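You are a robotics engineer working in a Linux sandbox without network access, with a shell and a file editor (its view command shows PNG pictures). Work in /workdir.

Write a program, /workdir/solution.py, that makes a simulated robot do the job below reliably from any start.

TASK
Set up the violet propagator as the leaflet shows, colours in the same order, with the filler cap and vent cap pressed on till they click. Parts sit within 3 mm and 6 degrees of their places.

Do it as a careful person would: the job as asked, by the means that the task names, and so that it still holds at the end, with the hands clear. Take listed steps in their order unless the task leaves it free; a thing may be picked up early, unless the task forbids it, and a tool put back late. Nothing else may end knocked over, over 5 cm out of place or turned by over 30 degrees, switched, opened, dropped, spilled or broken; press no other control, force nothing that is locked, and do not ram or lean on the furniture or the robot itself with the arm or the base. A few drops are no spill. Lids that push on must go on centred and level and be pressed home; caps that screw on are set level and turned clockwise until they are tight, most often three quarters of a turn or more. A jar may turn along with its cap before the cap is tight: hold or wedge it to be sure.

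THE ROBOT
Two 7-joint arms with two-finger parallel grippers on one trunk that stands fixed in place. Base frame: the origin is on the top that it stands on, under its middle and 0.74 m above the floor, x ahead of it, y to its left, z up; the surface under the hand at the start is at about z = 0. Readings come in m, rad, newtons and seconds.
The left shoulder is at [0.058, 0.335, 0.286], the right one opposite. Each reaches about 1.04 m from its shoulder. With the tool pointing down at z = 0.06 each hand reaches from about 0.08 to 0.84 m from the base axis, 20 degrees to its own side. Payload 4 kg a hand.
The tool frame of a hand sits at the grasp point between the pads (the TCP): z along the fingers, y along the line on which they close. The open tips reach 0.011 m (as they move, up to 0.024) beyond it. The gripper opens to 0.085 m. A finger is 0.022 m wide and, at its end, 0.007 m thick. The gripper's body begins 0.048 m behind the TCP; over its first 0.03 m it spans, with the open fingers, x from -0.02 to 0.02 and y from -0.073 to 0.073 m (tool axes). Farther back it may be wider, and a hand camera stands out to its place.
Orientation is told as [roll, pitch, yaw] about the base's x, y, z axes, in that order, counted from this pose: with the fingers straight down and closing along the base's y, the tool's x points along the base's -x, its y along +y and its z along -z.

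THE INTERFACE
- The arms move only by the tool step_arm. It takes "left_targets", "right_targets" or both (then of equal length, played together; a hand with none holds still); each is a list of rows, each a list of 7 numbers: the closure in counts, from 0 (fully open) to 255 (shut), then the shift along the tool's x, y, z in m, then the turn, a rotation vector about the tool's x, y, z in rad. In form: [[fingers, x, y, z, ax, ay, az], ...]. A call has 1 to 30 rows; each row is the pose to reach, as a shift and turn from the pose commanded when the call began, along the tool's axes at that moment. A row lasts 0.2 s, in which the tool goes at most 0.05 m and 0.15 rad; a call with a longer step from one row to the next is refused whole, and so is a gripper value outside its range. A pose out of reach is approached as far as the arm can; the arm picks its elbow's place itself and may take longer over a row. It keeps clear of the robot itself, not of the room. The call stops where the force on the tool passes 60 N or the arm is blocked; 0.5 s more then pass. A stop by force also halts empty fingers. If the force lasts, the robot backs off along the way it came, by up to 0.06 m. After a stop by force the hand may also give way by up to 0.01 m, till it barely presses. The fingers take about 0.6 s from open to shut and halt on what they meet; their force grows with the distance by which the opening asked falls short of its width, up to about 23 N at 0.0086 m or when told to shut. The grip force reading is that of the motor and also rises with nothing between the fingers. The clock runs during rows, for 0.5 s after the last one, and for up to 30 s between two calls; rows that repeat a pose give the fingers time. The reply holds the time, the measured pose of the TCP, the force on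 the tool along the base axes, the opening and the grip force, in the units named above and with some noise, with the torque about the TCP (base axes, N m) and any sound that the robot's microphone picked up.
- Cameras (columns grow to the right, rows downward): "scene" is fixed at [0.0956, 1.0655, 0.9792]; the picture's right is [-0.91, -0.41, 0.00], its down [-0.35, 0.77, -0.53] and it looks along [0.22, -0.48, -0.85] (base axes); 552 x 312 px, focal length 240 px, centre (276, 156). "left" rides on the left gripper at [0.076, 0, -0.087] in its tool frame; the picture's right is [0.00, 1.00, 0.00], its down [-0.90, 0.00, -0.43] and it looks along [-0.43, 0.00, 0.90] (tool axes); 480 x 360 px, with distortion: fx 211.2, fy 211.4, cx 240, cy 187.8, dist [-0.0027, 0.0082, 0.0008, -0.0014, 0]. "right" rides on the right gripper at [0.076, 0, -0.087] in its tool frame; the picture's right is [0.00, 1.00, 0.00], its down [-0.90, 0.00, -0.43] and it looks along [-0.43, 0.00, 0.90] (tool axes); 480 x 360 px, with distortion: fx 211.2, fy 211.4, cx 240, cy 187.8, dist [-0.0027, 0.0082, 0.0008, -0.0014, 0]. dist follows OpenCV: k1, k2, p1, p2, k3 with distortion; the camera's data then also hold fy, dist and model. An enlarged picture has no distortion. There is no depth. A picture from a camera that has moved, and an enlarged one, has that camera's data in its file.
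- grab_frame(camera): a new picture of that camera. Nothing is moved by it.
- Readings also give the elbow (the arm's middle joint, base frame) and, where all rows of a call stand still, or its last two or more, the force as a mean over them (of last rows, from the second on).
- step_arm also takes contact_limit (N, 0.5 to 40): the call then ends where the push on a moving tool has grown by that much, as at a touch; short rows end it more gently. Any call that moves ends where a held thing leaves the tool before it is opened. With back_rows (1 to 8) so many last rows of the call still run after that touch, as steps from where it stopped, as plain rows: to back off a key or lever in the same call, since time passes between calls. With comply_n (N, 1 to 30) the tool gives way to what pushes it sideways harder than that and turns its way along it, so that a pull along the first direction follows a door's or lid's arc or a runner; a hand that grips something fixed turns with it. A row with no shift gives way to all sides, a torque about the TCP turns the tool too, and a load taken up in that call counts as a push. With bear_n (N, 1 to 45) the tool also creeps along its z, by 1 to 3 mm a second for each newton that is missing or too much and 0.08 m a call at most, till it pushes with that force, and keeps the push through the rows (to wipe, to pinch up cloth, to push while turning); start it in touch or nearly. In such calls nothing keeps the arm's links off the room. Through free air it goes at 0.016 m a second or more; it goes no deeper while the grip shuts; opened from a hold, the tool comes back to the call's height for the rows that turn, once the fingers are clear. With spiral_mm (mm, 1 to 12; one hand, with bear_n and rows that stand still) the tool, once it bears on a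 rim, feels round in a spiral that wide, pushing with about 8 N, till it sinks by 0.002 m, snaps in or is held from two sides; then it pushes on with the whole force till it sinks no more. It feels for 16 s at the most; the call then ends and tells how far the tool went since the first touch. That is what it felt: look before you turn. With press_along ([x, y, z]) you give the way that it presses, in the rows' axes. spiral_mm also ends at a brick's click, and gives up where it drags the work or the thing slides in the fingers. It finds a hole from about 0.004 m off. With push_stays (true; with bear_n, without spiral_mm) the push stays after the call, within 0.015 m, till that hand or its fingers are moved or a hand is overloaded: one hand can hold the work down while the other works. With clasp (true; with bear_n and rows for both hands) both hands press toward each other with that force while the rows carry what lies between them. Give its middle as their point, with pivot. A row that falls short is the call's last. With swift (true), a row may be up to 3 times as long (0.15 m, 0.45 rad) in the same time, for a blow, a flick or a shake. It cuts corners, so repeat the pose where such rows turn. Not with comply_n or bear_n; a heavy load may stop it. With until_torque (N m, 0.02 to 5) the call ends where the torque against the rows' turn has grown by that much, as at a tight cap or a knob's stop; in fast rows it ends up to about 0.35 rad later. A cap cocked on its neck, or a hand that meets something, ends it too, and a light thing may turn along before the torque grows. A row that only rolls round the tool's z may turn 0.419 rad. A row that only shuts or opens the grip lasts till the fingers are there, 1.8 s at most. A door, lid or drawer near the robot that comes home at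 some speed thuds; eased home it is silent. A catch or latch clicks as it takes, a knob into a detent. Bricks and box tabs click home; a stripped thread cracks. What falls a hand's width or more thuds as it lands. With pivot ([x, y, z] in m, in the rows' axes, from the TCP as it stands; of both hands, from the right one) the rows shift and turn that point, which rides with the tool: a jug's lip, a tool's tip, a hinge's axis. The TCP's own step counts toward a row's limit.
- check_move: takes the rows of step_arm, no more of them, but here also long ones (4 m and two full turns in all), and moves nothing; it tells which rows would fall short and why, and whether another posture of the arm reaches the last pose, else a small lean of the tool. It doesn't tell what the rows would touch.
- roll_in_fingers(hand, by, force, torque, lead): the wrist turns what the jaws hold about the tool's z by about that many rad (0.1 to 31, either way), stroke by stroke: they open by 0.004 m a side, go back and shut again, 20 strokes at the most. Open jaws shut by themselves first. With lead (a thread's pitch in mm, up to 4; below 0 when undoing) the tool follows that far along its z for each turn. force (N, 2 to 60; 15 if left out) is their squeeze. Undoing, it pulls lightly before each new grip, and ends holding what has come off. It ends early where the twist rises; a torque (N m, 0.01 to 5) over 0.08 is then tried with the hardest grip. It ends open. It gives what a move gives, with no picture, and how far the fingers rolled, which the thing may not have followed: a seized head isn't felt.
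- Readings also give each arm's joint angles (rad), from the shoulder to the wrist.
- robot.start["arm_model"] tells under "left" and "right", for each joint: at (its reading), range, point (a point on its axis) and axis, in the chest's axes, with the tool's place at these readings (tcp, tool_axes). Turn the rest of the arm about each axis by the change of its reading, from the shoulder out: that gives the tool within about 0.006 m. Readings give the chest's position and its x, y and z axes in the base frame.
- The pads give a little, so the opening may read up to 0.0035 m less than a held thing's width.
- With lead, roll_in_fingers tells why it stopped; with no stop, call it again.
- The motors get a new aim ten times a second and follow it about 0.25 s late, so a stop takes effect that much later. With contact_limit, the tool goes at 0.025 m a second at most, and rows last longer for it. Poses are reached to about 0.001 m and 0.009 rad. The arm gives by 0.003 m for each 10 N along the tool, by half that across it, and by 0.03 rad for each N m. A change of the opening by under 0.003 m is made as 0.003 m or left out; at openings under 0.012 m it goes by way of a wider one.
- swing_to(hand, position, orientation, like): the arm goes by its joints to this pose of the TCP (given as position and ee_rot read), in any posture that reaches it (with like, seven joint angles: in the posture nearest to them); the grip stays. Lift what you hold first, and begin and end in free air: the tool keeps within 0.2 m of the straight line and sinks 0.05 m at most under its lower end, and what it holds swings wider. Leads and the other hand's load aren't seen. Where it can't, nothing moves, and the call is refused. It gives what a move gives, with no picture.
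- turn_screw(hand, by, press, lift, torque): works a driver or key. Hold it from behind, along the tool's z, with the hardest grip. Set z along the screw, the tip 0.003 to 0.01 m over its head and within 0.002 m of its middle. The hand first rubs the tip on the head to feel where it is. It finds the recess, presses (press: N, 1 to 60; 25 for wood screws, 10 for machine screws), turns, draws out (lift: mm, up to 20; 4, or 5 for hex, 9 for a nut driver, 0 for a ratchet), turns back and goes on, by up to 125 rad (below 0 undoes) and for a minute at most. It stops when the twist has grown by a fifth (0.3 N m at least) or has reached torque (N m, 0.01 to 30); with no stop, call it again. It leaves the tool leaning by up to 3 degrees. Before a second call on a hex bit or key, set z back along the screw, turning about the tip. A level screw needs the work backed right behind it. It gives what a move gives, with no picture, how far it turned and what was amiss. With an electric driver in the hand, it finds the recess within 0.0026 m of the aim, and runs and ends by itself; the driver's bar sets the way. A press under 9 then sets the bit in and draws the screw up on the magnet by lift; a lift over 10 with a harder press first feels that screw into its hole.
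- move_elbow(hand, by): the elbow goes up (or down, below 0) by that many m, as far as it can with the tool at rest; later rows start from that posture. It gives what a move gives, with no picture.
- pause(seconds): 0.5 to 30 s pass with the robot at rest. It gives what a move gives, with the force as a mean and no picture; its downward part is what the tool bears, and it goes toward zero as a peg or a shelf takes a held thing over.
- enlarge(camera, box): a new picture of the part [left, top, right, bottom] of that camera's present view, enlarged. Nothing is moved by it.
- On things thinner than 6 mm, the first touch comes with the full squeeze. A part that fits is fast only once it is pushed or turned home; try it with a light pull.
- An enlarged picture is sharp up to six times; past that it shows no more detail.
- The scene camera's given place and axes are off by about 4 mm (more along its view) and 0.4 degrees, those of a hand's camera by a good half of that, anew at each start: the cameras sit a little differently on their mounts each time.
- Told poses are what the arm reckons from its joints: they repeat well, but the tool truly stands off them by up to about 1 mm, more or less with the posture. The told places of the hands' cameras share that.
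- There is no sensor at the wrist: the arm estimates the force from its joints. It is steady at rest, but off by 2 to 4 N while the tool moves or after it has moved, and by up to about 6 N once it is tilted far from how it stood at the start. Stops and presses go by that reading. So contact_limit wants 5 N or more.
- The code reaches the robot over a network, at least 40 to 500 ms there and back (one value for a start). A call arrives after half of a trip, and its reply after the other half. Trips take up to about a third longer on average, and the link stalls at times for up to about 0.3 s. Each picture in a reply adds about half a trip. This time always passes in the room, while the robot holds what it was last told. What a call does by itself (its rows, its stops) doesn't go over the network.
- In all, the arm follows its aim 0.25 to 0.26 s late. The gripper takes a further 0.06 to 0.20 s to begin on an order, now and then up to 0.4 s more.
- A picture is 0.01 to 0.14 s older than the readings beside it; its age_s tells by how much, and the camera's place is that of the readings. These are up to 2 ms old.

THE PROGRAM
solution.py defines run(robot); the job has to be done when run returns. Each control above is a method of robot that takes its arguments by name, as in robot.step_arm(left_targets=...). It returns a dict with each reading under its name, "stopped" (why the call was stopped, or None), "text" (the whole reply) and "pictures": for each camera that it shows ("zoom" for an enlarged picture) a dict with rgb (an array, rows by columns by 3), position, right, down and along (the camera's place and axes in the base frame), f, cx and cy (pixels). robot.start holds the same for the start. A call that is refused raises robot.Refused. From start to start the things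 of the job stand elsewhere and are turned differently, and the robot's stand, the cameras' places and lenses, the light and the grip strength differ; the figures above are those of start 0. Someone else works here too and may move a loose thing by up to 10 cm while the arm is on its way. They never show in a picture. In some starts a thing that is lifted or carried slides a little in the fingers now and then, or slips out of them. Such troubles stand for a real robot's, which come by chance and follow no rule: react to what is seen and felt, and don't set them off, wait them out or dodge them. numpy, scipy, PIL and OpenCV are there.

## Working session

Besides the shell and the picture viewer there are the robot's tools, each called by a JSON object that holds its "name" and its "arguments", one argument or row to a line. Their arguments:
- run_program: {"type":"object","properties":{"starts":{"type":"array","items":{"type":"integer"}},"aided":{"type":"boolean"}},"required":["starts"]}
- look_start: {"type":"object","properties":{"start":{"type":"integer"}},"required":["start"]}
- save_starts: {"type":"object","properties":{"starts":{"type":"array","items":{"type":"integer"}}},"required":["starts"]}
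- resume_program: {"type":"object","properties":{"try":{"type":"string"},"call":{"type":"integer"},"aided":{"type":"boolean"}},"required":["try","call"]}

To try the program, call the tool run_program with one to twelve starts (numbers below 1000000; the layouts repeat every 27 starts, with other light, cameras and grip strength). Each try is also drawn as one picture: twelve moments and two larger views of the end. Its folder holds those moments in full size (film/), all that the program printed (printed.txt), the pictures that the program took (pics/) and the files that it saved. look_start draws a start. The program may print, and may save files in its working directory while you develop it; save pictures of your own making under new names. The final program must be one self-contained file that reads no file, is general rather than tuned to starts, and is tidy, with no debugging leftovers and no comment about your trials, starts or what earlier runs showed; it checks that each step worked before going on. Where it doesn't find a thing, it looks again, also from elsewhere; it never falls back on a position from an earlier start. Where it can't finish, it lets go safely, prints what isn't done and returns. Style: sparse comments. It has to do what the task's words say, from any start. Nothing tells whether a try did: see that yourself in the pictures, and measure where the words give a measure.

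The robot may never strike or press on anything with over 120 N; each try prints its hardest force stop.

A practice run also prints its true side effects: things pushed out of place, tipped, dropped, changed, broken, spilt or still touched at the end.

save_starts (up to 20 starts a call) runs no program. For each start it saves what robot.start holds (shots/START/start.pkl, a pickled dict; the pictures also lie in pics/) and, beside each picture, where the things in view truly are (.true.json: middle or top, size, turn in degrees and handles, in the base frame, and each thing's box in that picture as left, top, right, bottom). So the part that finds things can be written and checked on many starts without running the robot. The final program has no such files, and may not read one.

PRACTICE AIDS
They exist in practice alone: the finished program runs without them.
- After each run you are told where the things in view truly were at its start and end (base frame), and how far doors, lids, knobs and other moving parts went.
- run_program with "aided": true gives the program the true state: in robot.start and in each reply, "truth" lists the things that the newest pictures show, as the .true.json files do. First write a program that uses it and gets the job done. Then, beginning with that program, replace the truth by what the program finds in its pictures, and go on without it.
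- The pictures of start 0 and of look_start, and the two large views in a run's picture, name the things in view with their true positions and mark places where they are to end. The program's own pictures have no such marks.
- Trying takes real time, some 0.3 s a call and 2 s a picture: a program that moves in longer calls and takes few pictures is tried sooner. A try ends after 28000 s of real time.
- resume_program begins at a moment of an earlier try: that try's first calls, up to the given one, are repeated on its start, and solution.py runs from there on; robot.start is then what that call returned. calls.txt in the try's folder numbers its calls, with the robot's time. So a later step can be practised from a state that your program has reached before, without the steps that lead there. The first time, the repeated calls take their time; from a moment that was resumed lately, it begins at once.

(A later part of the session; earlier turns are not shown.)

```bash
cd /workdir; cat src/a_base.py src/b_arm.py
```

```text
"""Sets up the violet propagator: holder, pots, labels, filler cap, dome, vent cap.

The hand cameras find the parts by colour and then fit their measured shapes to the
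edges in the picture. Every part is measured again in the fingers, over its place and
after it is let go. Lengths are metres unless they are scaled by MM.
"""
import itertools
from dataclasses import dataclass
from functools import cache, cached_property

import cv2
import numpy as np
from scipy.linalg import block_diag
from scipy.ndimage import grey_dilation
from scipy.optimize import linear_sum_assignment
from scipy.sparse.csgraph import dijkstra
from scipy.spatial import ConvexHull
from scipy.spatial.distance import cdist
from scipy.spatial.transform import Rotation

MM = 1e-3
UP = np.array([0.0, 0.0, 1.0])
TOOL_DOWN = np.diag([-1.0, 1.0, -1.0])
inv = np.linalg.inv
norm = np.linalg.norm


class Trouble(Exception):
    """A step did not work and has to be taken up again."""


class Lost(Trouble):
    def __init__(self, thing):
        super().__init__(f"the {thing.name} is not where it was")
        self.thing = thing


# ---------------------------------------------------------------- geometry

def wrap(angle):
    return (angle + np.pi) % (2 * np.pi) - np.pi


def turn(vector):
    return cv2.Rodrigues(np.array(vector, float))[0]


def turn_of(matrix):
    return Rotation.from_matrix(matrix[:3, :3]).as_rotvec()


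def frame(position=(0, 0, 0), rotation=np.eye(3)):
    pose = np.eye(4)
    pose[:3, :3], pose[:3, 3] = rotation, position
    return pose


def twist(step):
    return frame(step[:3], turn(step[3:]))


def flat(x, y, z=0.0, yaw=0.0):
    return frame((x, y, z), turn(UP * yaw))


def tool(position, yaw, pitch=0.0):
    """A tool pose; a positive pitch points the fingers toward the camera's side."""
    return frame(position, turn(UP * yaw) @ turn((0, pitch, 0)) @ TOOL_DOWN)


def shifted(pose, by):
    return frame(by) @ pose


def apply(pose, points):
    return np.asarray(points) @ pose[:3, :3].T + pose[:3, 3]


def yaw_of(pose):
    return np.arctan2(-pose[0, 1], pose[1, 1])


def tilt_of(pose):
    return np.arccos(np.clip(pose[2, 2], -1, 1))


def gap(a, b):
    return norm(a[:3, 3] - b[:3, 3])


# ---------------------------------------------------------------- shapes

def rect(x, y, half_x, half_y, z):
    return np.array([[x + i * half_x, y + j * half_y, z]
                     for i, j in ((-1, -1), (1, -1), (1, 1), (-1, 1))]) * MM


def ring(x, y, radius, z):
    angle = np.arange(32) * np.pi / 16
    return np.c_[x + radius * np.cos(angle), y + radius * np.sin(angle), np.full(32, z)] * MM


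class Solid:
    """A convex body between two outlines."""

    def __init__(self, low, high):
        n = len(low)
        i = np.arange(n)
        j = (i + 1) % n
        self.corners = v = np.vstack([low, high])
        normals = np.vstack([np.cross(v[j] - v[i], v[i + n] - v[i]),
                             np.cross(v[1] - v[0], v[n // 2] - v[0]),
                             np.cross(v[n + 1] - v[n], v[n + n // 2] - v[n])])
        on_face = np.vstack([low, low[:1], high[:1]])
        normals /= norm(normals, axis=1)[:, None]
        self.normals = normals * np.sign(np.sum(normals * (on_face - v.mean(0)), 1))[:, None]
        self.offsets = np.sum(self.normals * on_face, 1)
        self.outward = np.sign(v - v.mean(0))
        # Per edge: its two corners and its two faces.
        self.edges = np.vstack([np.c_[i, j, i, np.full(n, n)],
                                np.c_[i + n, j + n, i, np.full(n, n + 1)],
                                np.c_[j, j + n, i, j]])

    def surface(self, step):
        low, high = self.corners.min(0), self.corners.max(0)
        axes = [np.linspace(a, b, int((b - a) / step) + 2) for a, b in zip(low, high)]
        grid = np.stack(np.meshgrid(*axes), -1).reshape(-1, 3)
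        depths = grid @ self.normals.T - self.offsets
        depth = depths.max(1)
        return (grid - self.normals[depths.argmax(1)] * depth[:, None])[(depth < 1e-6) & (depth > -0.9 * step)]

    def entry(self, eye, points, grow=0.0):
        """At which part of the way from eye to each point the body is met; 1 where it is not."""
        rate = (points - eye) @ self.normals.T
        cross = (self.offsets + grow - self.normals @ eye) / np.where(rate == 0, 1e-12, rate)
        near = np.where(rate < 0, cross, 0).max(1)
        return np.where(near < np.where(rate >= 0, cross, 1).min(1), near, 1)


def box(x, y, half_x, half_y, low, high):
    return Solid(rect(x, y, half_x, half_y, low), rect(x, y, half_x, half_y, high))


def cone(x, y, low_radius, low, high_radius, high):
    return Solid(ring(x, y, low_radius, low), ring(x, y, high_radius, high))


class Shape:
    """Solids, with lines drawn on their upper faces and round wells sunk into them."""

    def __init__(self, solids, lines=(), wells=(), bulk=None, glass=(), cover=None):
        self.solids, self.glass, self.wells = list(solids), list(glass), np.array(wells) * MM
        self.bulk = list(bulk or self.solids + self.glass)
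        self.cover = list(cover or self.solids)
        rows = [np.hstack([s.corners[s.edges[:, 0]], s.corners[s.edges[:, 1]],
                           s.normals[s.edges[:, 2]], s.normals[s.edges[:, 3]]])
                for s in self.solids + self.glass]
        for line in list(lines) + [ring(x, y, radius, z) for x, y, radius, *ends in wells for z in ends]:
            up = np.tile(UP, (len(line), 1))
            rows.append(np.hstack([line, np.roll(line, -1, 0), up, -up]))
        self.start, self.end, self.face_a, self.face_b = np.hsplit(np.vstack(rows), 4)
        corners = np.vstack([s.corners for s in self.solids + self.glass])
        self.corners = corners[ConvexHull(corners).vertices]
        self.low, self.high = corners.min(0), corners.max(0)
        self.middle, self.length = (self.low + self.high) / 2, max(self.high - self.low)
        self.skin = np.vstack([s.surface(self.length / 30) for s in self.bulk])

    def cast(self, eye, points, grow=0.0):
        """For rays from eye to the points: how far each gets, whether its point shows in a well,
        and whether it goes to a well's floor."""
        part = np.min([solid.entry(eye, points, grow) for solid in self.solids], 0)
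        inside, ends = np.zeros((2, len(points)), bool)
        for *centre, radius, floor, top in self.wells:
            if eye[2] > top:
                slope = (points - eye)[:, :2] / np.minimum(points[:, 2:] - eye[2], -1e-9)
                deep, shallow = (norm(eye[:2] + slope * (z - eye[2]) - centre, axis=1) < radius for z in (floor, top))
                inside, ends = inside | shallow & (points[:, 2] > floor - 0.1 * MM), ends | shallow & deep
        return part, inside, ends

    def coloured(self, eye, points):
        """Whether the line of sight through each point meets the shape's own colour, and where."""
        points = eye + 3 * (points - eye)
        part, _, ends = self.cast(eye, points)
        return (part < 1) & ~ends, eye + (points - eye) * part[:, None]

    def edge_points(self, eye, step):
        """Points on the edges that show from eye, with the edges' directions."""
        sight = eye - self.start
        front_a, front_b = np.sum(self.face_a * sight, 1) > 0, np.sum(self.face_b * sight, 1) > 0
        crease = np.sum(self.face_a * self.face_b, 1) < 0.9
        shown = np.flatnonzero((front_a != front_b) | (front_a & front_b & crease))
        span = (self.end - self.start)[shown]
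        count = np.maximum(1, np.round(norm(span, axis=1) / step)).astype(int)
        part = np.concatenate([(np.arange(n) + 0.5) / n for n in count])
        span = np.repeat(span, count, 0)
        points = np.repeat(self.start[shown], count, 0) + span * part[:, None]
        reached, inside, _ = self.cast(eye, points, -0.1 * MM)
        shown = (reached == 1) | inside
        return points[shown], (span / norm(span, axis=1)[:, None])[shown]


# The kit, in mm. The trough's white plate and the holder's slots are on their -y sides.
ORDER = ("pink", "blue", "yellow", "purple")
PLACES_X, STAND_X = (-118, -48, 48, 118), (-60, -20, 20, 60)
HOLE_Y, SLOT_Y, FILLER_Y = 14, -36.1, -34

WALLS = ([box(0, y, 168, 1.4, 0, 48) for y in (-58.6, 58.6)]
         + [box(x, 0, 1.4, 60, 0, 48) for x in (-166.6, 166.6)])
TROUGH = Shape([box(0, 0, 168, 60, 0, 48)], [rect(0, 0, 165.5, 57.4, 48)], bulk=WALLS, cover=WALLS)
HOLDER = Shape([box(0, 0, 159, 50.9, 36.5, 40), box(0, 14, 3.8, 17.6, 40, 67.8),
                cone(0, FILLER_Y, 8, 40, 8, 46.7), cone(0, FILLER_Y, 8, 46.7, 6.9, 48.3)]
               + [box(x, SLOT_Y, 9.5, 4.6, 40, 52.1) for x in PLACES_X],
               [ring(0, FILLER_Y, 4.4, 48.3)] + [rect(x, SLOT_Y, 6.6, 1.6, 52.1) for x in PLACES_X],
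               [(x, HOLE_Y, 23.8, 36.5, 40) for x in PLACES_X],
               bulk=[box(0, 0, 159, 51, 0, 40), box(0, 14, 4, 18, 40, 68)]
               + [box(x, SLOT_Y, 9.5, 4.6, 40, 52) for x in PLACES_X])
PLANTED = [cone(0, 0, 18.1, 0, 23, 33.6), cone(0, 0, 26, 33.6, 26, 49), cone(0, 0, 22, 49, 22, 74)]
POT = Shape(PLANTED[:2], wells=[(0, 0, 24.35, 45, 49)], bulk=PLANTED, cover=PLANTED)
LABEL = Shape([Solid(rect(0, 0, 4, 1, 0), rect(0, 0, 6, 1, 2.5)),
               box(0, 0, 6, 1, 2.5, 24), box(0, 0, 13, 1, 24, 44)])
ROW = Shape([box(x, 0, 13, 1.5, 24, 44) for x in STAND_X])
STAND = Shape([box(0, 0, 80, 20, 0, 8)] + [box(x, 0, 11, 5.5, 8, 22) for x in STAND_X])
FILLER = Shape([cone(0, 0, 11.8, 0, 11.8, 14.6), cone(0, 0, 11.8, 14.6, 10.5, 16)])
VENT = Shape([cone(0, 0, 19, 0, 19, 12), cone(0, 0, 19, 12, 18, 13)])
NECK = Shape([cone(0, 0, 17, 75.3, 17, 87.3), cone(0, 0, 14.5, 87.3, 14.5, 93.8),
              cone(0, 0, 14.5, 93.8, 13, 95.3)], [ring(0, 0, 10.9, 95.3)])
DOME = Shape(NECK.solids, [ring(0, 0, 10.9, 95.3)],
             glass=[box(0, 0, 164, 56, 0, 2),
                    Solid(rect(0, 0, 162, 54.9, 4), rect(0, 0, 159.8, 52.1, 73.5))])
LEAN = np.tan(0.468)


def sheet(half):
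    """A leaflet with its prop, from the middle of its foot."""
    return Solid(rect(0, 96.5, half / MM, 96.5, 0), rect(0, 163, half / MM, 30, 265))


# ---------------------------------------------------------------- the hand

MOUNT = frame((0.076, 0, -0.0874), np.array([[0, -0.9024, -0.431], [1, 0, 0], [0, -0.431, 0.9024]]))
OPEN = 85.2 * MM
MAST = [cone(0, 0, 56, 0, 56, 120), cone(-5, 0, 32, 120, 32, 1200)]


def tip_reach(width):
    """How far the finger tips stand beyond the TCP."""
    return min(24, np.sqrt(57.1 ** 2 - (width / MM / 2 - 4.9) ** 2) - 32) * MM


@cache
def hand_solids(width):
    """The gripper, open by width in mm, in the tool frame; the first nine show in its own camera."""
    half, tip = width / 2, tip_reach(width * MM) / MM
    finger = [(11, half, half + 6.5, tip - 37, tip), (13.5, half + 6, half + 12, tip - 37, tip - 7),
              (18, half, half + 14, tip - 60, tip - 36), (15, half, half + 30, tip - 62, tip - 41)]
    solids = [box(0, side * (inner + outer) / 2, x, (outer - inner) / 2, back, front)
              for x, inner, outer, back, front in finger for side in (-1, 1)]
    return solids + [box(0, 0, 20, 60 + 0.3 * half, -95, -48), box(0, 0, 15, half / 2 + 48, -60, max(-47, tip - 60)),
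                     box(0, 0, 38, 42, -170, -95), box(-43, 0, 14, 20, -116, -76),
                     box(81, 0, 21, 17, -118, -79), box(57, 0, 27, 47, -168, -138)]


@cache
def hand_points(width):
    return np.vstack([solid.surface((3 if k < 4 else 7) * MM) for k, solid in enumerate(hand_solids(width))])


# ---------------------------------------------------------------- the arms

class Kinematics:
    UPPER, FORE, HAND = 0.4208, 0.3143, 0.3095

    def __init__(self, model, chest):
        self.rest, self.range = np.array(model["at"]), np.array(model["range"])
        self.points, self.axes = np.array(model["point"]) + chest, np.array(model["axis"])
        self.axes /= norm(self.axes, axis=1)[:, None]
        rotation = Rotation.from_matrix(np.array(model["tool_axes"]).T).as_matrix()
        self.tcp = frame(np.array(model["tcp"]) + chest, rotation)
        self.side = -np.sign(self.axes[0, 2])
        self.shoulder = np.r_[self.points[0, :2], self.points[1, 2]]

    def forward(self, joints):
        """The tool's pose, with a point on and the axis of each joint."""
        rotation, shift, points, axes = np.eye(3), np.zeros(3), [], []
        for point, axis, angle in zip(self.points, self.axes, joints - self.rest):
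            points.append(rotation @ point + shift)
            axes.append(rotation @ axis)
            step = turn(axes[-1] * angle)
            rotation, shift = step @ rotation, step @ (shift - points[-1]) + points[-1]
        return frame(shift, rotation) @ self.tcp, np.array(points), np.array(axes)

    def posture(self, pose, margin=0.05):
        """Joint angles that reach pose with the elbow up, or None."""
        finger = pose[:3, 2]
        wrist = pose[:3, 3] - finger * self.HAND - self.shoulder
        far = norm(wrist)
        if not 0.24 < far < self.UPPER + self.FORE - 0.008:
            return None
        joints = np.zeros(7)
        joints[0] = -self.side * np.arctan2(wrist[1], wrist[0])
        joints[1] = np.arccos(wrist[2] / far) - np.arccos(
            (far ** 2 + self.UPPER ** 2 - self.FORE ** 2) / (2 * far * self.UPPER))
        joints[3] = np.arccos((far ** 2 - self.UPPER ** 2 - self.FORE ** 2) / (2 * self.UPPER * self.FORE))
        axes = self.forward(joints)[2]
        fore = axes[4] * self.side
        roll = np.arctan2(finger @ axes[5], finger @ np.cross(axes[5], fore))
        bend = np.arccos(np.clip(finger @ fore, -1, 1))
        if abs(roll) > np.pi / 2:
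            roll, bend = wrap(roll + np.pi), -bend
        joints[4:6] = roll * self.side, bend
        now, _, axes = self.forward(joints)
        joints[6] = np.arctan2(np.cross(now[:3, 0], pose[:3, 0]) @ axes[6], now[:3, 0] @ pose[:3, 0])
        free = [0, 1, 3, 4, 5, 6]
        for _ in range(12):
            now, points, axes = self.forward(joints)
            error = np.r_[pose[:3, 3] - now[:3, 3], 0.3 * turn_of(pose @ inv(now))]
            if norm(error) < 1 * MM:
                joints = wrap(joints)
                inside = (joints > self.range[:, 0] + margin) & (joints < self.range[:, 1] - margin)
                return joints if inside.all() else None
            slope = np.vstack([np.cross(axes, now[:3, 3] - points).T, 0.3 * axes.T])[:, free]
            joints[free] += np.linalg.solve(slope.T @ slope + 1e-4 * np.eye(6), slope.T @ error)
        return None

    def spine(self, joints):
        """Points along the links, from the foot to the hand."""
        pose, points, _ = self.forward(joints)
        knots = [self.shoulder * (1, 1, 0), self.shoulder, points[3], points[5],
                 pose[:3, 3] - 0.15 * pose[:3, 2]]
        return np.vstack([np.linspace(a, b, 10) for a, b in zip(knots, knots[1:])])

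    def bearing(self, position):
        return np.arctan2(position[1] - self.shoulder[1], position[0] - self.shoulder[0])

    def around(self, bearing, radius, z):
        return np.r_[self.shoulder[:2] + radius * np.array([np.cos(bearing), np.sin(bearing)]), z]


class Arm:
    def __init__(self, robot, name):
        self.robot, self.name = robot, name
        self.kin = Kinematics(robot.start["arm_model"][name], np.array(robot.start["chest position"]))
        self.camera, self.closure = Camera(), 0
        self.held = self.grip = None
        self.note(robot.start)

    def note(self, reply):
        rotation = Rotation.from_euler("xyz", reply[f"{self.name}_ee_rot"]).as_matrix()
        self.pose = frame(reply[f"{self.name}_position"], rotation @ TOOL_DOWN)
        self.joints = np.array(reply[f"{self.name}_joint angles"])
        self.width = reply[f"{self.name}_gripper_width"]
        self.force = np.array(reply[f"{self.name}_wrist_force"])
        self.stopped, self.text = reply["stopped"], reply["text"]

    def call(self, control, **arguments):
        try:
            self.note(getattr(self.robot, control)(**arguments))
        except self.robot.Refused as refusal:
            raise Trouble(f"a move of the {self.name} arm was refused: {refusal}") from None

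    def step(self, delta, pace=0.02, rest=0, **options):
        """Moves straight by delta, given in the tool's axes, at most pace a row."""
        way = np.r_[delta[:3, 3], turn_of(delta)]
        count = int(np.clip(np.ceil(max(norm(way[:3]) / pace, norm(way[3:]) / 0.07)), 1, 30 - rest))
        rows = [[self.closure, *map(float, way * min(k / count, 1))] for k in range(1, count + rest + 1)]
        self.call("step_arm", **{f"{self.name}_targets": rows}, **options)
        if self.stopped and not options:
            raise Trouble(f"the {self.name} arm was stopped: {self.stopped}")

    def go(self, pose, pace=0.02, **options):
        self.step(inv(self.pose) @ pose, pace, **options)

    def rise(self, by, pace=0.02, **options):
        self.go(shifted(self.pose, UP * by), pace, **options)

    def swing(self, pose, joints):
        angles = Rotation.from_matrix(pose[:3, :3] @ TOOL_DOWN).as_euler("xyz")
        self.call("swing_to", hand=self.name, position=pose[:3, 3].tolist(), orientation=angles.tolist(),
                  like=joints.tolist())
        if self.stopped:
            raise Trouble(f"the {self.name} arm was stopped: {self.stopped}")

    def open_to(self, width):
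        closure = round(np.interp(width / MM, (0, 4.4, 18.4, 52.4, 85.1), (255, 240, 200, 100, 0)))
        if closure != self.closure:
            self.closure = closure
            self.step(np.eye(4), rest=1)

    def look(self, points=None):
        """A picture from the hand's camera, enlarged about the points if there are any."""
        region = [0, 0, 480, 360]
        if points is not None:
            local = apply(inv(self.pose @ MOUNT @ self.camera.fix), points)
            pixels = np.clip(local[:, :2] / np.maximum(local[:, 2:], 0.02) * 211 + (240, 188), 0, (480, 360))
            half = np.clip(np.max((np.ptp(pixels, axis=0) / 2 + 12) / (4, 3)), 10, 60) * np.array([4, 3])
            middle = np.clip((pixels.min(0) + pixels.max(0)) / 2, half, (480, 360) - half)
            region = [int(round(x)) for x in (*(middle - half), *(middle + half))]
        return View(self.robot.enlarge(camera=self.name, box=region)["pictures"]["zoom"], self.camera, self.width)

    def look_twice(self, points):
        """The whole view, and an enlarged one where that shows more."""
        near = self.look(points)
        return [self.look(), near] if near.f > 260 else [near]

    def body(self, joints, width=85):
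        """A few points that stand for the arm and its hand."""
        pose = self.kin.forward(joints)[0]
        return np.vstack([self.kin.spine(joints), apply(pose, [(0, 0, -0.02), (0, 0, -0.08), (0.06, 0, -0.11)])])
```

```bash
cd /workdir; cat src/c_sight.py
```

```text
# ---------------------------------------------------------------- pictures

# Colours as log(red / green) and log(blue / green), counted from those of the table.
PALETTE = (("wood", 0, 0), ("wood", 0.1, -0.2), ("grey", -0.13, 0.22), ("grey", -0.18, 0.36),
           ("green", -0.45, -0.03), ("green", -0.5, -0.45), ("green", -0.65, 0.15),
           ("blue", -0.38, 0.6), ("blue", -0.55, 0.9), ("purple", 0.2, 0.66), ("purple", 0.38, 1.0),
           ("pink", 0.27, 0.32), ("pink", 0.5, 0.45), ("red", 0.58, 0.03), ("red", 1.0, 0.15),
           ("yellow", 0.05, -0.7))


def camera_pose(picture):
    axes = np.column_stack([picture["right"], picture["down"], picture["along"]])
    return frame(picture["position"], Rotation.from_matrix(axes).as_matrix())


class Camera:
    """What has been learnt about a hand's camera: its seat and the table's colour in it."""

    def __init__(self):
        self.fix, self.table, self.calibrated = np.eye(4), None, False

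    def learn_table(self, views, spots):
        tints = np.vstack([v.at(v.tint, spots[v.shows(spots)]) for v in views])
        self.table = np.median(tints[tints[:, 0] - tints[:, 2] > 0.15], 0)


class View:
    def __init__(self, picture, camera, width):
        rgb = np.asarray(picture["rgb"], np.float32)
        self.camera, self.size = camera, np.array(rgb.shape[1::-1])
        self.f, self.centre = picture["f"], np.array([picture["cx"], picture["cy"]]) - 0.5
        self.told = camera_pose(picture)
        self.tool = self.told @ inv(MOUNT)
        self.hand = hand_solids(round(width / MM))[:9]
        self.tint = np.log(cv2.GaussianBlur(rgb, (0, 0), 0.5 + self.f / 1200) + 3)
        self.tone = cv2.GaussianBlur(np.sqrt(rgb + 4), (0, 0), 1.0)

    @property
    def pose(self):
        return self.told @ self.camera.fix

    @property
    def eye(self):
        return self.pose[:3, 3]

    @cached_property
    def open(self):
        return ~self.paint(self.hand, self.tool, 3 * MM)

    @cached_property
    def colours(self):
        tint = self.tint - self.camera.table
        red, blue = tint[..., 0] - tint[..., 1], tint[..., 2] - tint[..., 1]
        nearest = np.argmin([(red - r) ** 2 + (blue - b) ** 2 for _, r, b in PALETTE], 0)
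        names = np.array([entry[0] for entry in PALETTE])
        masks = {name: (names == name)[nearest] for name in names}
        masks["label"] = np.any([masks[name] for name in ORDER], 0)
        return masks

    def project(self, points):
        pose = self.pose
        local = (points - pose[:3, 3]) @ pose[:3, :3]
        return local[..., :2] / np.maximum(local[..., 2:], 5 * MM) * self.f + self.centre

    def ground(self, pixels, z):
        rays = np.c_[(pixels - self.centre) / self.f, np.ones(len(pixels))] @ self.pose[:3, :3].T
        return self.eye + rays * (z - self.eye[2]) / np.minimum(rays[:, 2:], -0.05)

    def at(self, image, points):
        column, row = np.round(self.project(points)).astype(int).T
        return image[row, column]

    def frames(self, points, border=4):
        pixels = self.project(points)
        return ((pixels > border) & (pixels < self.size - 1 - border)).all(-1)

    def shows(self, points, things=()):
        """Which points lie in the picture with neither the hand nor things before them."""
        shown = self.frames(points)
        for solids, pose, grow in [(self.hand, self.tool, 1.5 * MM)] + list(things):
            back = inv(pose)
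            eye = apply(back, self.eye)
            for solid in solids:
                shown[shown] = solid.entry(eye, apply(back, points[shown]), grow) == 1
        return shown

    def paint(self, solids, pose, grow=0.0):
        mask = np.zeros(self.size[::-1], np.uint8)
        for solid in solids:
            self.fill(mask, apply(pose, solid.corners + grow * solid.outward), 1)
        return mask > 0

    def fill(self, mask, corners, value):
        pixels = np.round(np.clip(self.project(corners), -2e4, 2e4) * 8).astype(np.int32)
        cv2.fillConvexPoly(mask, cv2.convexHull(pixels), value, shift=3)

    def scan(self, image, pixels, across, steps):
        """The picture along short lines through the pixels."""
        line = pixels[:, None] + across[:, None] * steps[:, None]
        along = (across[:, ::-1] * (-1, 1))[:, None]
        return sum(cv2.remap(image, (line + along * side).astype(np.float32), None, cv2.INTER_LINEAR,
                             borderMode=cv2.BORDER_REPLICATE) for side in (-2.5, 0, 2.5)) / 3


# ---------------------------------------------------------------- fitting shapes

class Edges:
    """The edges in a picture that lie near points on a shape's own edges."""

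    def __init__(self, fit, view, reach):
        eye, middle = apply(inv(fit.pose), view.eye), apply(fit.pose, fit.shape.middle)
        points, along = fit.shape.edge_points(eye, max(4 * norm(middle - view.eye) / view.f, 0.8 * MM))
        points, along = apply(fit.pose, points), along @ fit.pose[:3, :3].T
        shown = view.shows(points, fit.blockers)
        self.fit, self.view, self.points, self.count = fit, view, points[shown], shown.sum()
        if self.count < 6:
            return
        local = apply(inv(view.pose), self.points)
        plane = np.cross(local, along[shown] @ view.pose[:3, :3])
        plane /= norm(plane[:, :2], axis=1)[:, None] + 1e-12
        self.normal, self.pixel = plane @ view.pose[:3, :3].T, local[:, 2] / view.f
        self.blur = np.maximum(0.5 * self.pixel, 0.15 * MM)
        self.by_shape = np.c_[self.normal, np.cross(self.points - middle, self.normal)]
        self.by_camera = -np.c_[plane, np.cross(local, plane)]
        self.span = max(2, int(np.ceil(reach / np.median(self.pixel))))
        self.steps, self.line = np.arange(-self.span, self.span + 1), (view.project(self.points), plane[:, :2])
        tone = view.scan(view.tone, *self.line, np.arange(-self.span - 2, self.span + 3))
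        slope = norm(tone[:, 2:] - tone[:, :-2], axis=2)
        before, here, after = slope[:, :-2], slope[:, 1:-1], slope[:, 2:]
        self.peaks = here * ((here >= before) & (here > after))
        self.fine = np.clip(0.5 * (before - after) / np.minimum(before - 2 * here + after, -1e-6), -0.5, 0.5)

    def nearest(self):
        """For each point, the way to the likeliest edge and how clear that is."""
        liking = np.sqrt(self.peaks) * np.exp(-0.5 * (self.steps / (0.6 * self.span)) ** 2)
        best = np.arange(self.count), liking.argmax(1)
        return (self.steps[best[1]] + self.fine[best]) * self.pixel, np.clip(2 * self.peaks[best] - 0.5, 0, 1)

    @cached_property
    def merit(self):
        """How much each step along each line looks like the edge that belongs there."""
        fit, view = self.fit, self.view
        merit = np.clip(self.peaks - 0.2, 0, 2) ** 0.7
        if fit.colour:
            eye, wide = apply(inv(fit.pose), view.eye), int(np.clip(view.f / 200, 2, 4))
            first, second = (fit.shape.coloured(eye, apply(inv(fit.pose), self.points + way * MM * self.normal))[0]
                             for way in (-0.5, 0.5))
            own = view.scan(view.colours[fit.colour].astype(np.float32), *self.line,
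                            np.arange(-self.span - wide, self.span + wide + 1))
            change = (second.astype(int) - first)[:, None] * (own[:, 2 * wide:] - own[:, :-2 * wide])
            merit = merit * (1 + 0.8 * change)
        return merit.astype(np.float32)

    def merits(self, moves, slack):
        """The merit of each line after each of the moves."""
        width = max(slack / np.median(self.pixel), 0.8)
        near = np.exp(-0.5 * (np.arange(-int(3 * width), int(3 * width) + 1) / width) ** 2)
        spread = grey_dilation(np.log(self.merit + 1e-6), structure=np.log(near)[None], mode="constant", cval=-20)
        spread = np.pad(np.exp(spread), ((0, 0), (1, 1)))
        steps = np.round(moves @ self.by_shape.T / self.pixel).astype(int) + self.span + 1
        return spread[np.arange(len(spread)), np.clip(steps, 0, 2 * self.span + 2)]


class Fit:
    """A shape's pose, moved till its edges lie on those in the pictures.

    give tells how far it may stray from rest, along and about the three axes.
    """

    def __init__(self, shape, colour, pose, give, blockers=(), rest=None, axes=np.eye(3)):
        self.shape, self.colour, self.pose, self.blockers = shape, colour, pose, list(blockers)
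        self.rest = pose if rest is None else rest
        axes = np.kron(np.eye(2), axes)
        self.firmness = axes / np.array(give, float) ** 2 @ axes.T
        self.support, self.share, self.score = 0.0, 1.0, 0.0

    def strayed(self):
        middle = self.shape.middle
        return np.r_[apply(self.pose, middle) - apply(self.rest, middle), turn_of(self.pose @ inv(self.rest))]

    def move(self, step):
        middle = frame(apply(self.pose, self.shape.middle))
        self.pose = middle @ twist(step) @ inv(middle) @ self.pose

    def edges(self, views, reach):
        return [edges for edges in (Edges(self, view, reach) for view in views) if edges.count >= 6]

    def explore(self, views, reach):
        """Tries many moves of up to reach at once, and makes the best."""
        found, dice = self.edges(views, 1.5 * reach), np.random.default_rng(0)
        if not found:
            return
        firmness = self.firmness + np.diag(np.repeat([1.6 / reach, 0.8 * self.shape.length / reach], 3) ** 2)
        root = np.linalg.cholesky(inv(firmness))
        # Edges that run in a rare direction count for more.
        slopes = np.vstack([edges.by_shape for edges in found])
        weights = np.sum(slopes @ inv(slopes.T @ slopes / MM ** 2 + firmness) * slopes, 1) ** 0.7
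        best = -np.linalg.solve(firmness, self.firmness @ self.strayed())[None]
        for spread in (1, 0.4, 0.2, 0.1, 0.05):
            moves = np.vstack([best, best[np.arange(1500) % len(best)] + spread * dice.normal(size=(1500, 6)) @ root.T])
            off = moves + self.strayed()
            merit = np.hstack([edges.merits(moves, 0.25 * MM + 0.12 * spread * reach) for edges in found]) @ weights / weights.sum()
            order = np.argsort(0.01 * np.sum(off @ self.firmness * off, 1) - merit)
            best = moves[order[:int(60 * spread) + 5]]
        self.move(best[0])

    def refine(self, views, reaches, camera=None):
        """Draws the edges onto the nearest ones; with camera, its seat on the hand is fitted too."""
        seat = np.repeat([3 * MM, 0.006], 3) if camera else np.full(6, 1e-9)
        firmness = block_diag(self.firmness, np.diag(1 / seat ** 2))
        for reach in reaches:
            rows = [(*edges.nearest(), edges.blur, np.full(edges.count, min(1, 60 / edges.count)),
                     np.c_[edges.by_shape, edges.by_camera]) for edges in self.edges(views, reach)]
            if not rows:
                return
            misfit, weight, blur, share, slope = map(np.concatenate, zip(*rows))
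            off = np.r_[self.strayed(), np.r_[camera.fix[:3, 3], turn_of(camera.fix)] if camera else np.zeros(6)]
            step, scale = np.zeros(12), np.maximum(reach / 2.5, 1.5 * blur)
            for _ in range(8):
                trust = weight * share / (1 + ((misfit - slope @ step) / scale) ** 2) ** 2 / blur ** 2
                step = np.linalg.solve(slope.T @ (slope * trust[:, None]) + firmness,
                                       slope.T @ (trust * misfit) - firmness @ off)
            self.support = np.sum((np.abs(misfit - slope @ step) < 2.5 * blur) & (weight > 0.2)) / max(len(misfit), 20)
            self.move(step[:6])
            if camera:
                camera.fix = camera.fix @ twist(step[6:])

    def settle(self, views, reach):
        self.explore(views, reach)
        if reach > 3 * MM:
            self.explore(views, 2 * MM)
        self.refine(views, (0.9 * MM, 0.6 * MM, 0.6 * MM))


def overlap(shape, colour, pose, views, ignored):
    """How well the shape's outline covers its colour, from 0 to 1."""
    both = either = 0
    for view, skip in zip(views, ignored):
        if not view.frames(apply(pose, shape.corners)).any():
            continue
        mask = np.zeros(view.size[::-1], np.uint8)
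        view.fill(mask, apply(pose, shape.corners + 9 * MM * np.sign(shape.corners - shape.middle)), 1)
        left, upper, wide, high = cv2.boundingRect(mask)
        for solid in shape.solids:
            view.fill(mask, apply(pose, solid.corners), 2)
        for x, y, radius, _, top in shape.wells / MM:
            if apply(inv(pose), view.eye)[2] > top * MM:
                view.fill(mask, apply(pose, ring(x, y, radius, top)), 1)
        window = np.s_[upper:upper + high, left:left + wide]
        mask, match = mask[window] * ~skip[window], view.colours[colour][window]
        both += np.sum((mask == 2) & match)
        either += np.sum((mask == 2) | ((mask == 1) & match))
    return both / (either + 10)


def climb(score, pose, stride, swing):
    """Shifts and turns pose on the table while its score grows."""
    best = score(pose)
    while stride > 1.2 * MM:
        tries = [shifted(pose, stride * way) for way in np.array([[1, 0, 0], [-1, 0, 0], [0, 1, 0], [0, -1, 0]])]
        if swing:
            tries += [frame(pose[:3, 3], turn(UP * way * stride * swing) @ pose[:3, :3]) for way in (1, -1)]
        scores = [score(other) for other in tries]
        if max(scores) > best:
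            best, pose = max(scores), tries[np.argmax(scores)]
        else:
            stride /= 2
    return best, pose


def blobs(view, mask, z):
    """Patches of a mask as they lie at height z: middle, direction and length."""
    mask = (mask & view.open).astype(np.uint8)
    count, labels = cv2.connectedComponents(cv2.dilate(mask, np.ones((3, 3), np.uint8)))
    labels *= mask
    for k in np.flatnonzero(np.bincount(labels.ravel(), minlength=count)[1:] >= 5) + 1:
        points = view.ground(np.argwhere(labels == k)[:, ::-1], z)[:, :2]
        middle, sides, angle = cv2.minAreaRect(points.astype(np.float32))
        yield np.array(middle), np.radians(angle + 90 * (sides[1] > sides[0])), max(sides)
```

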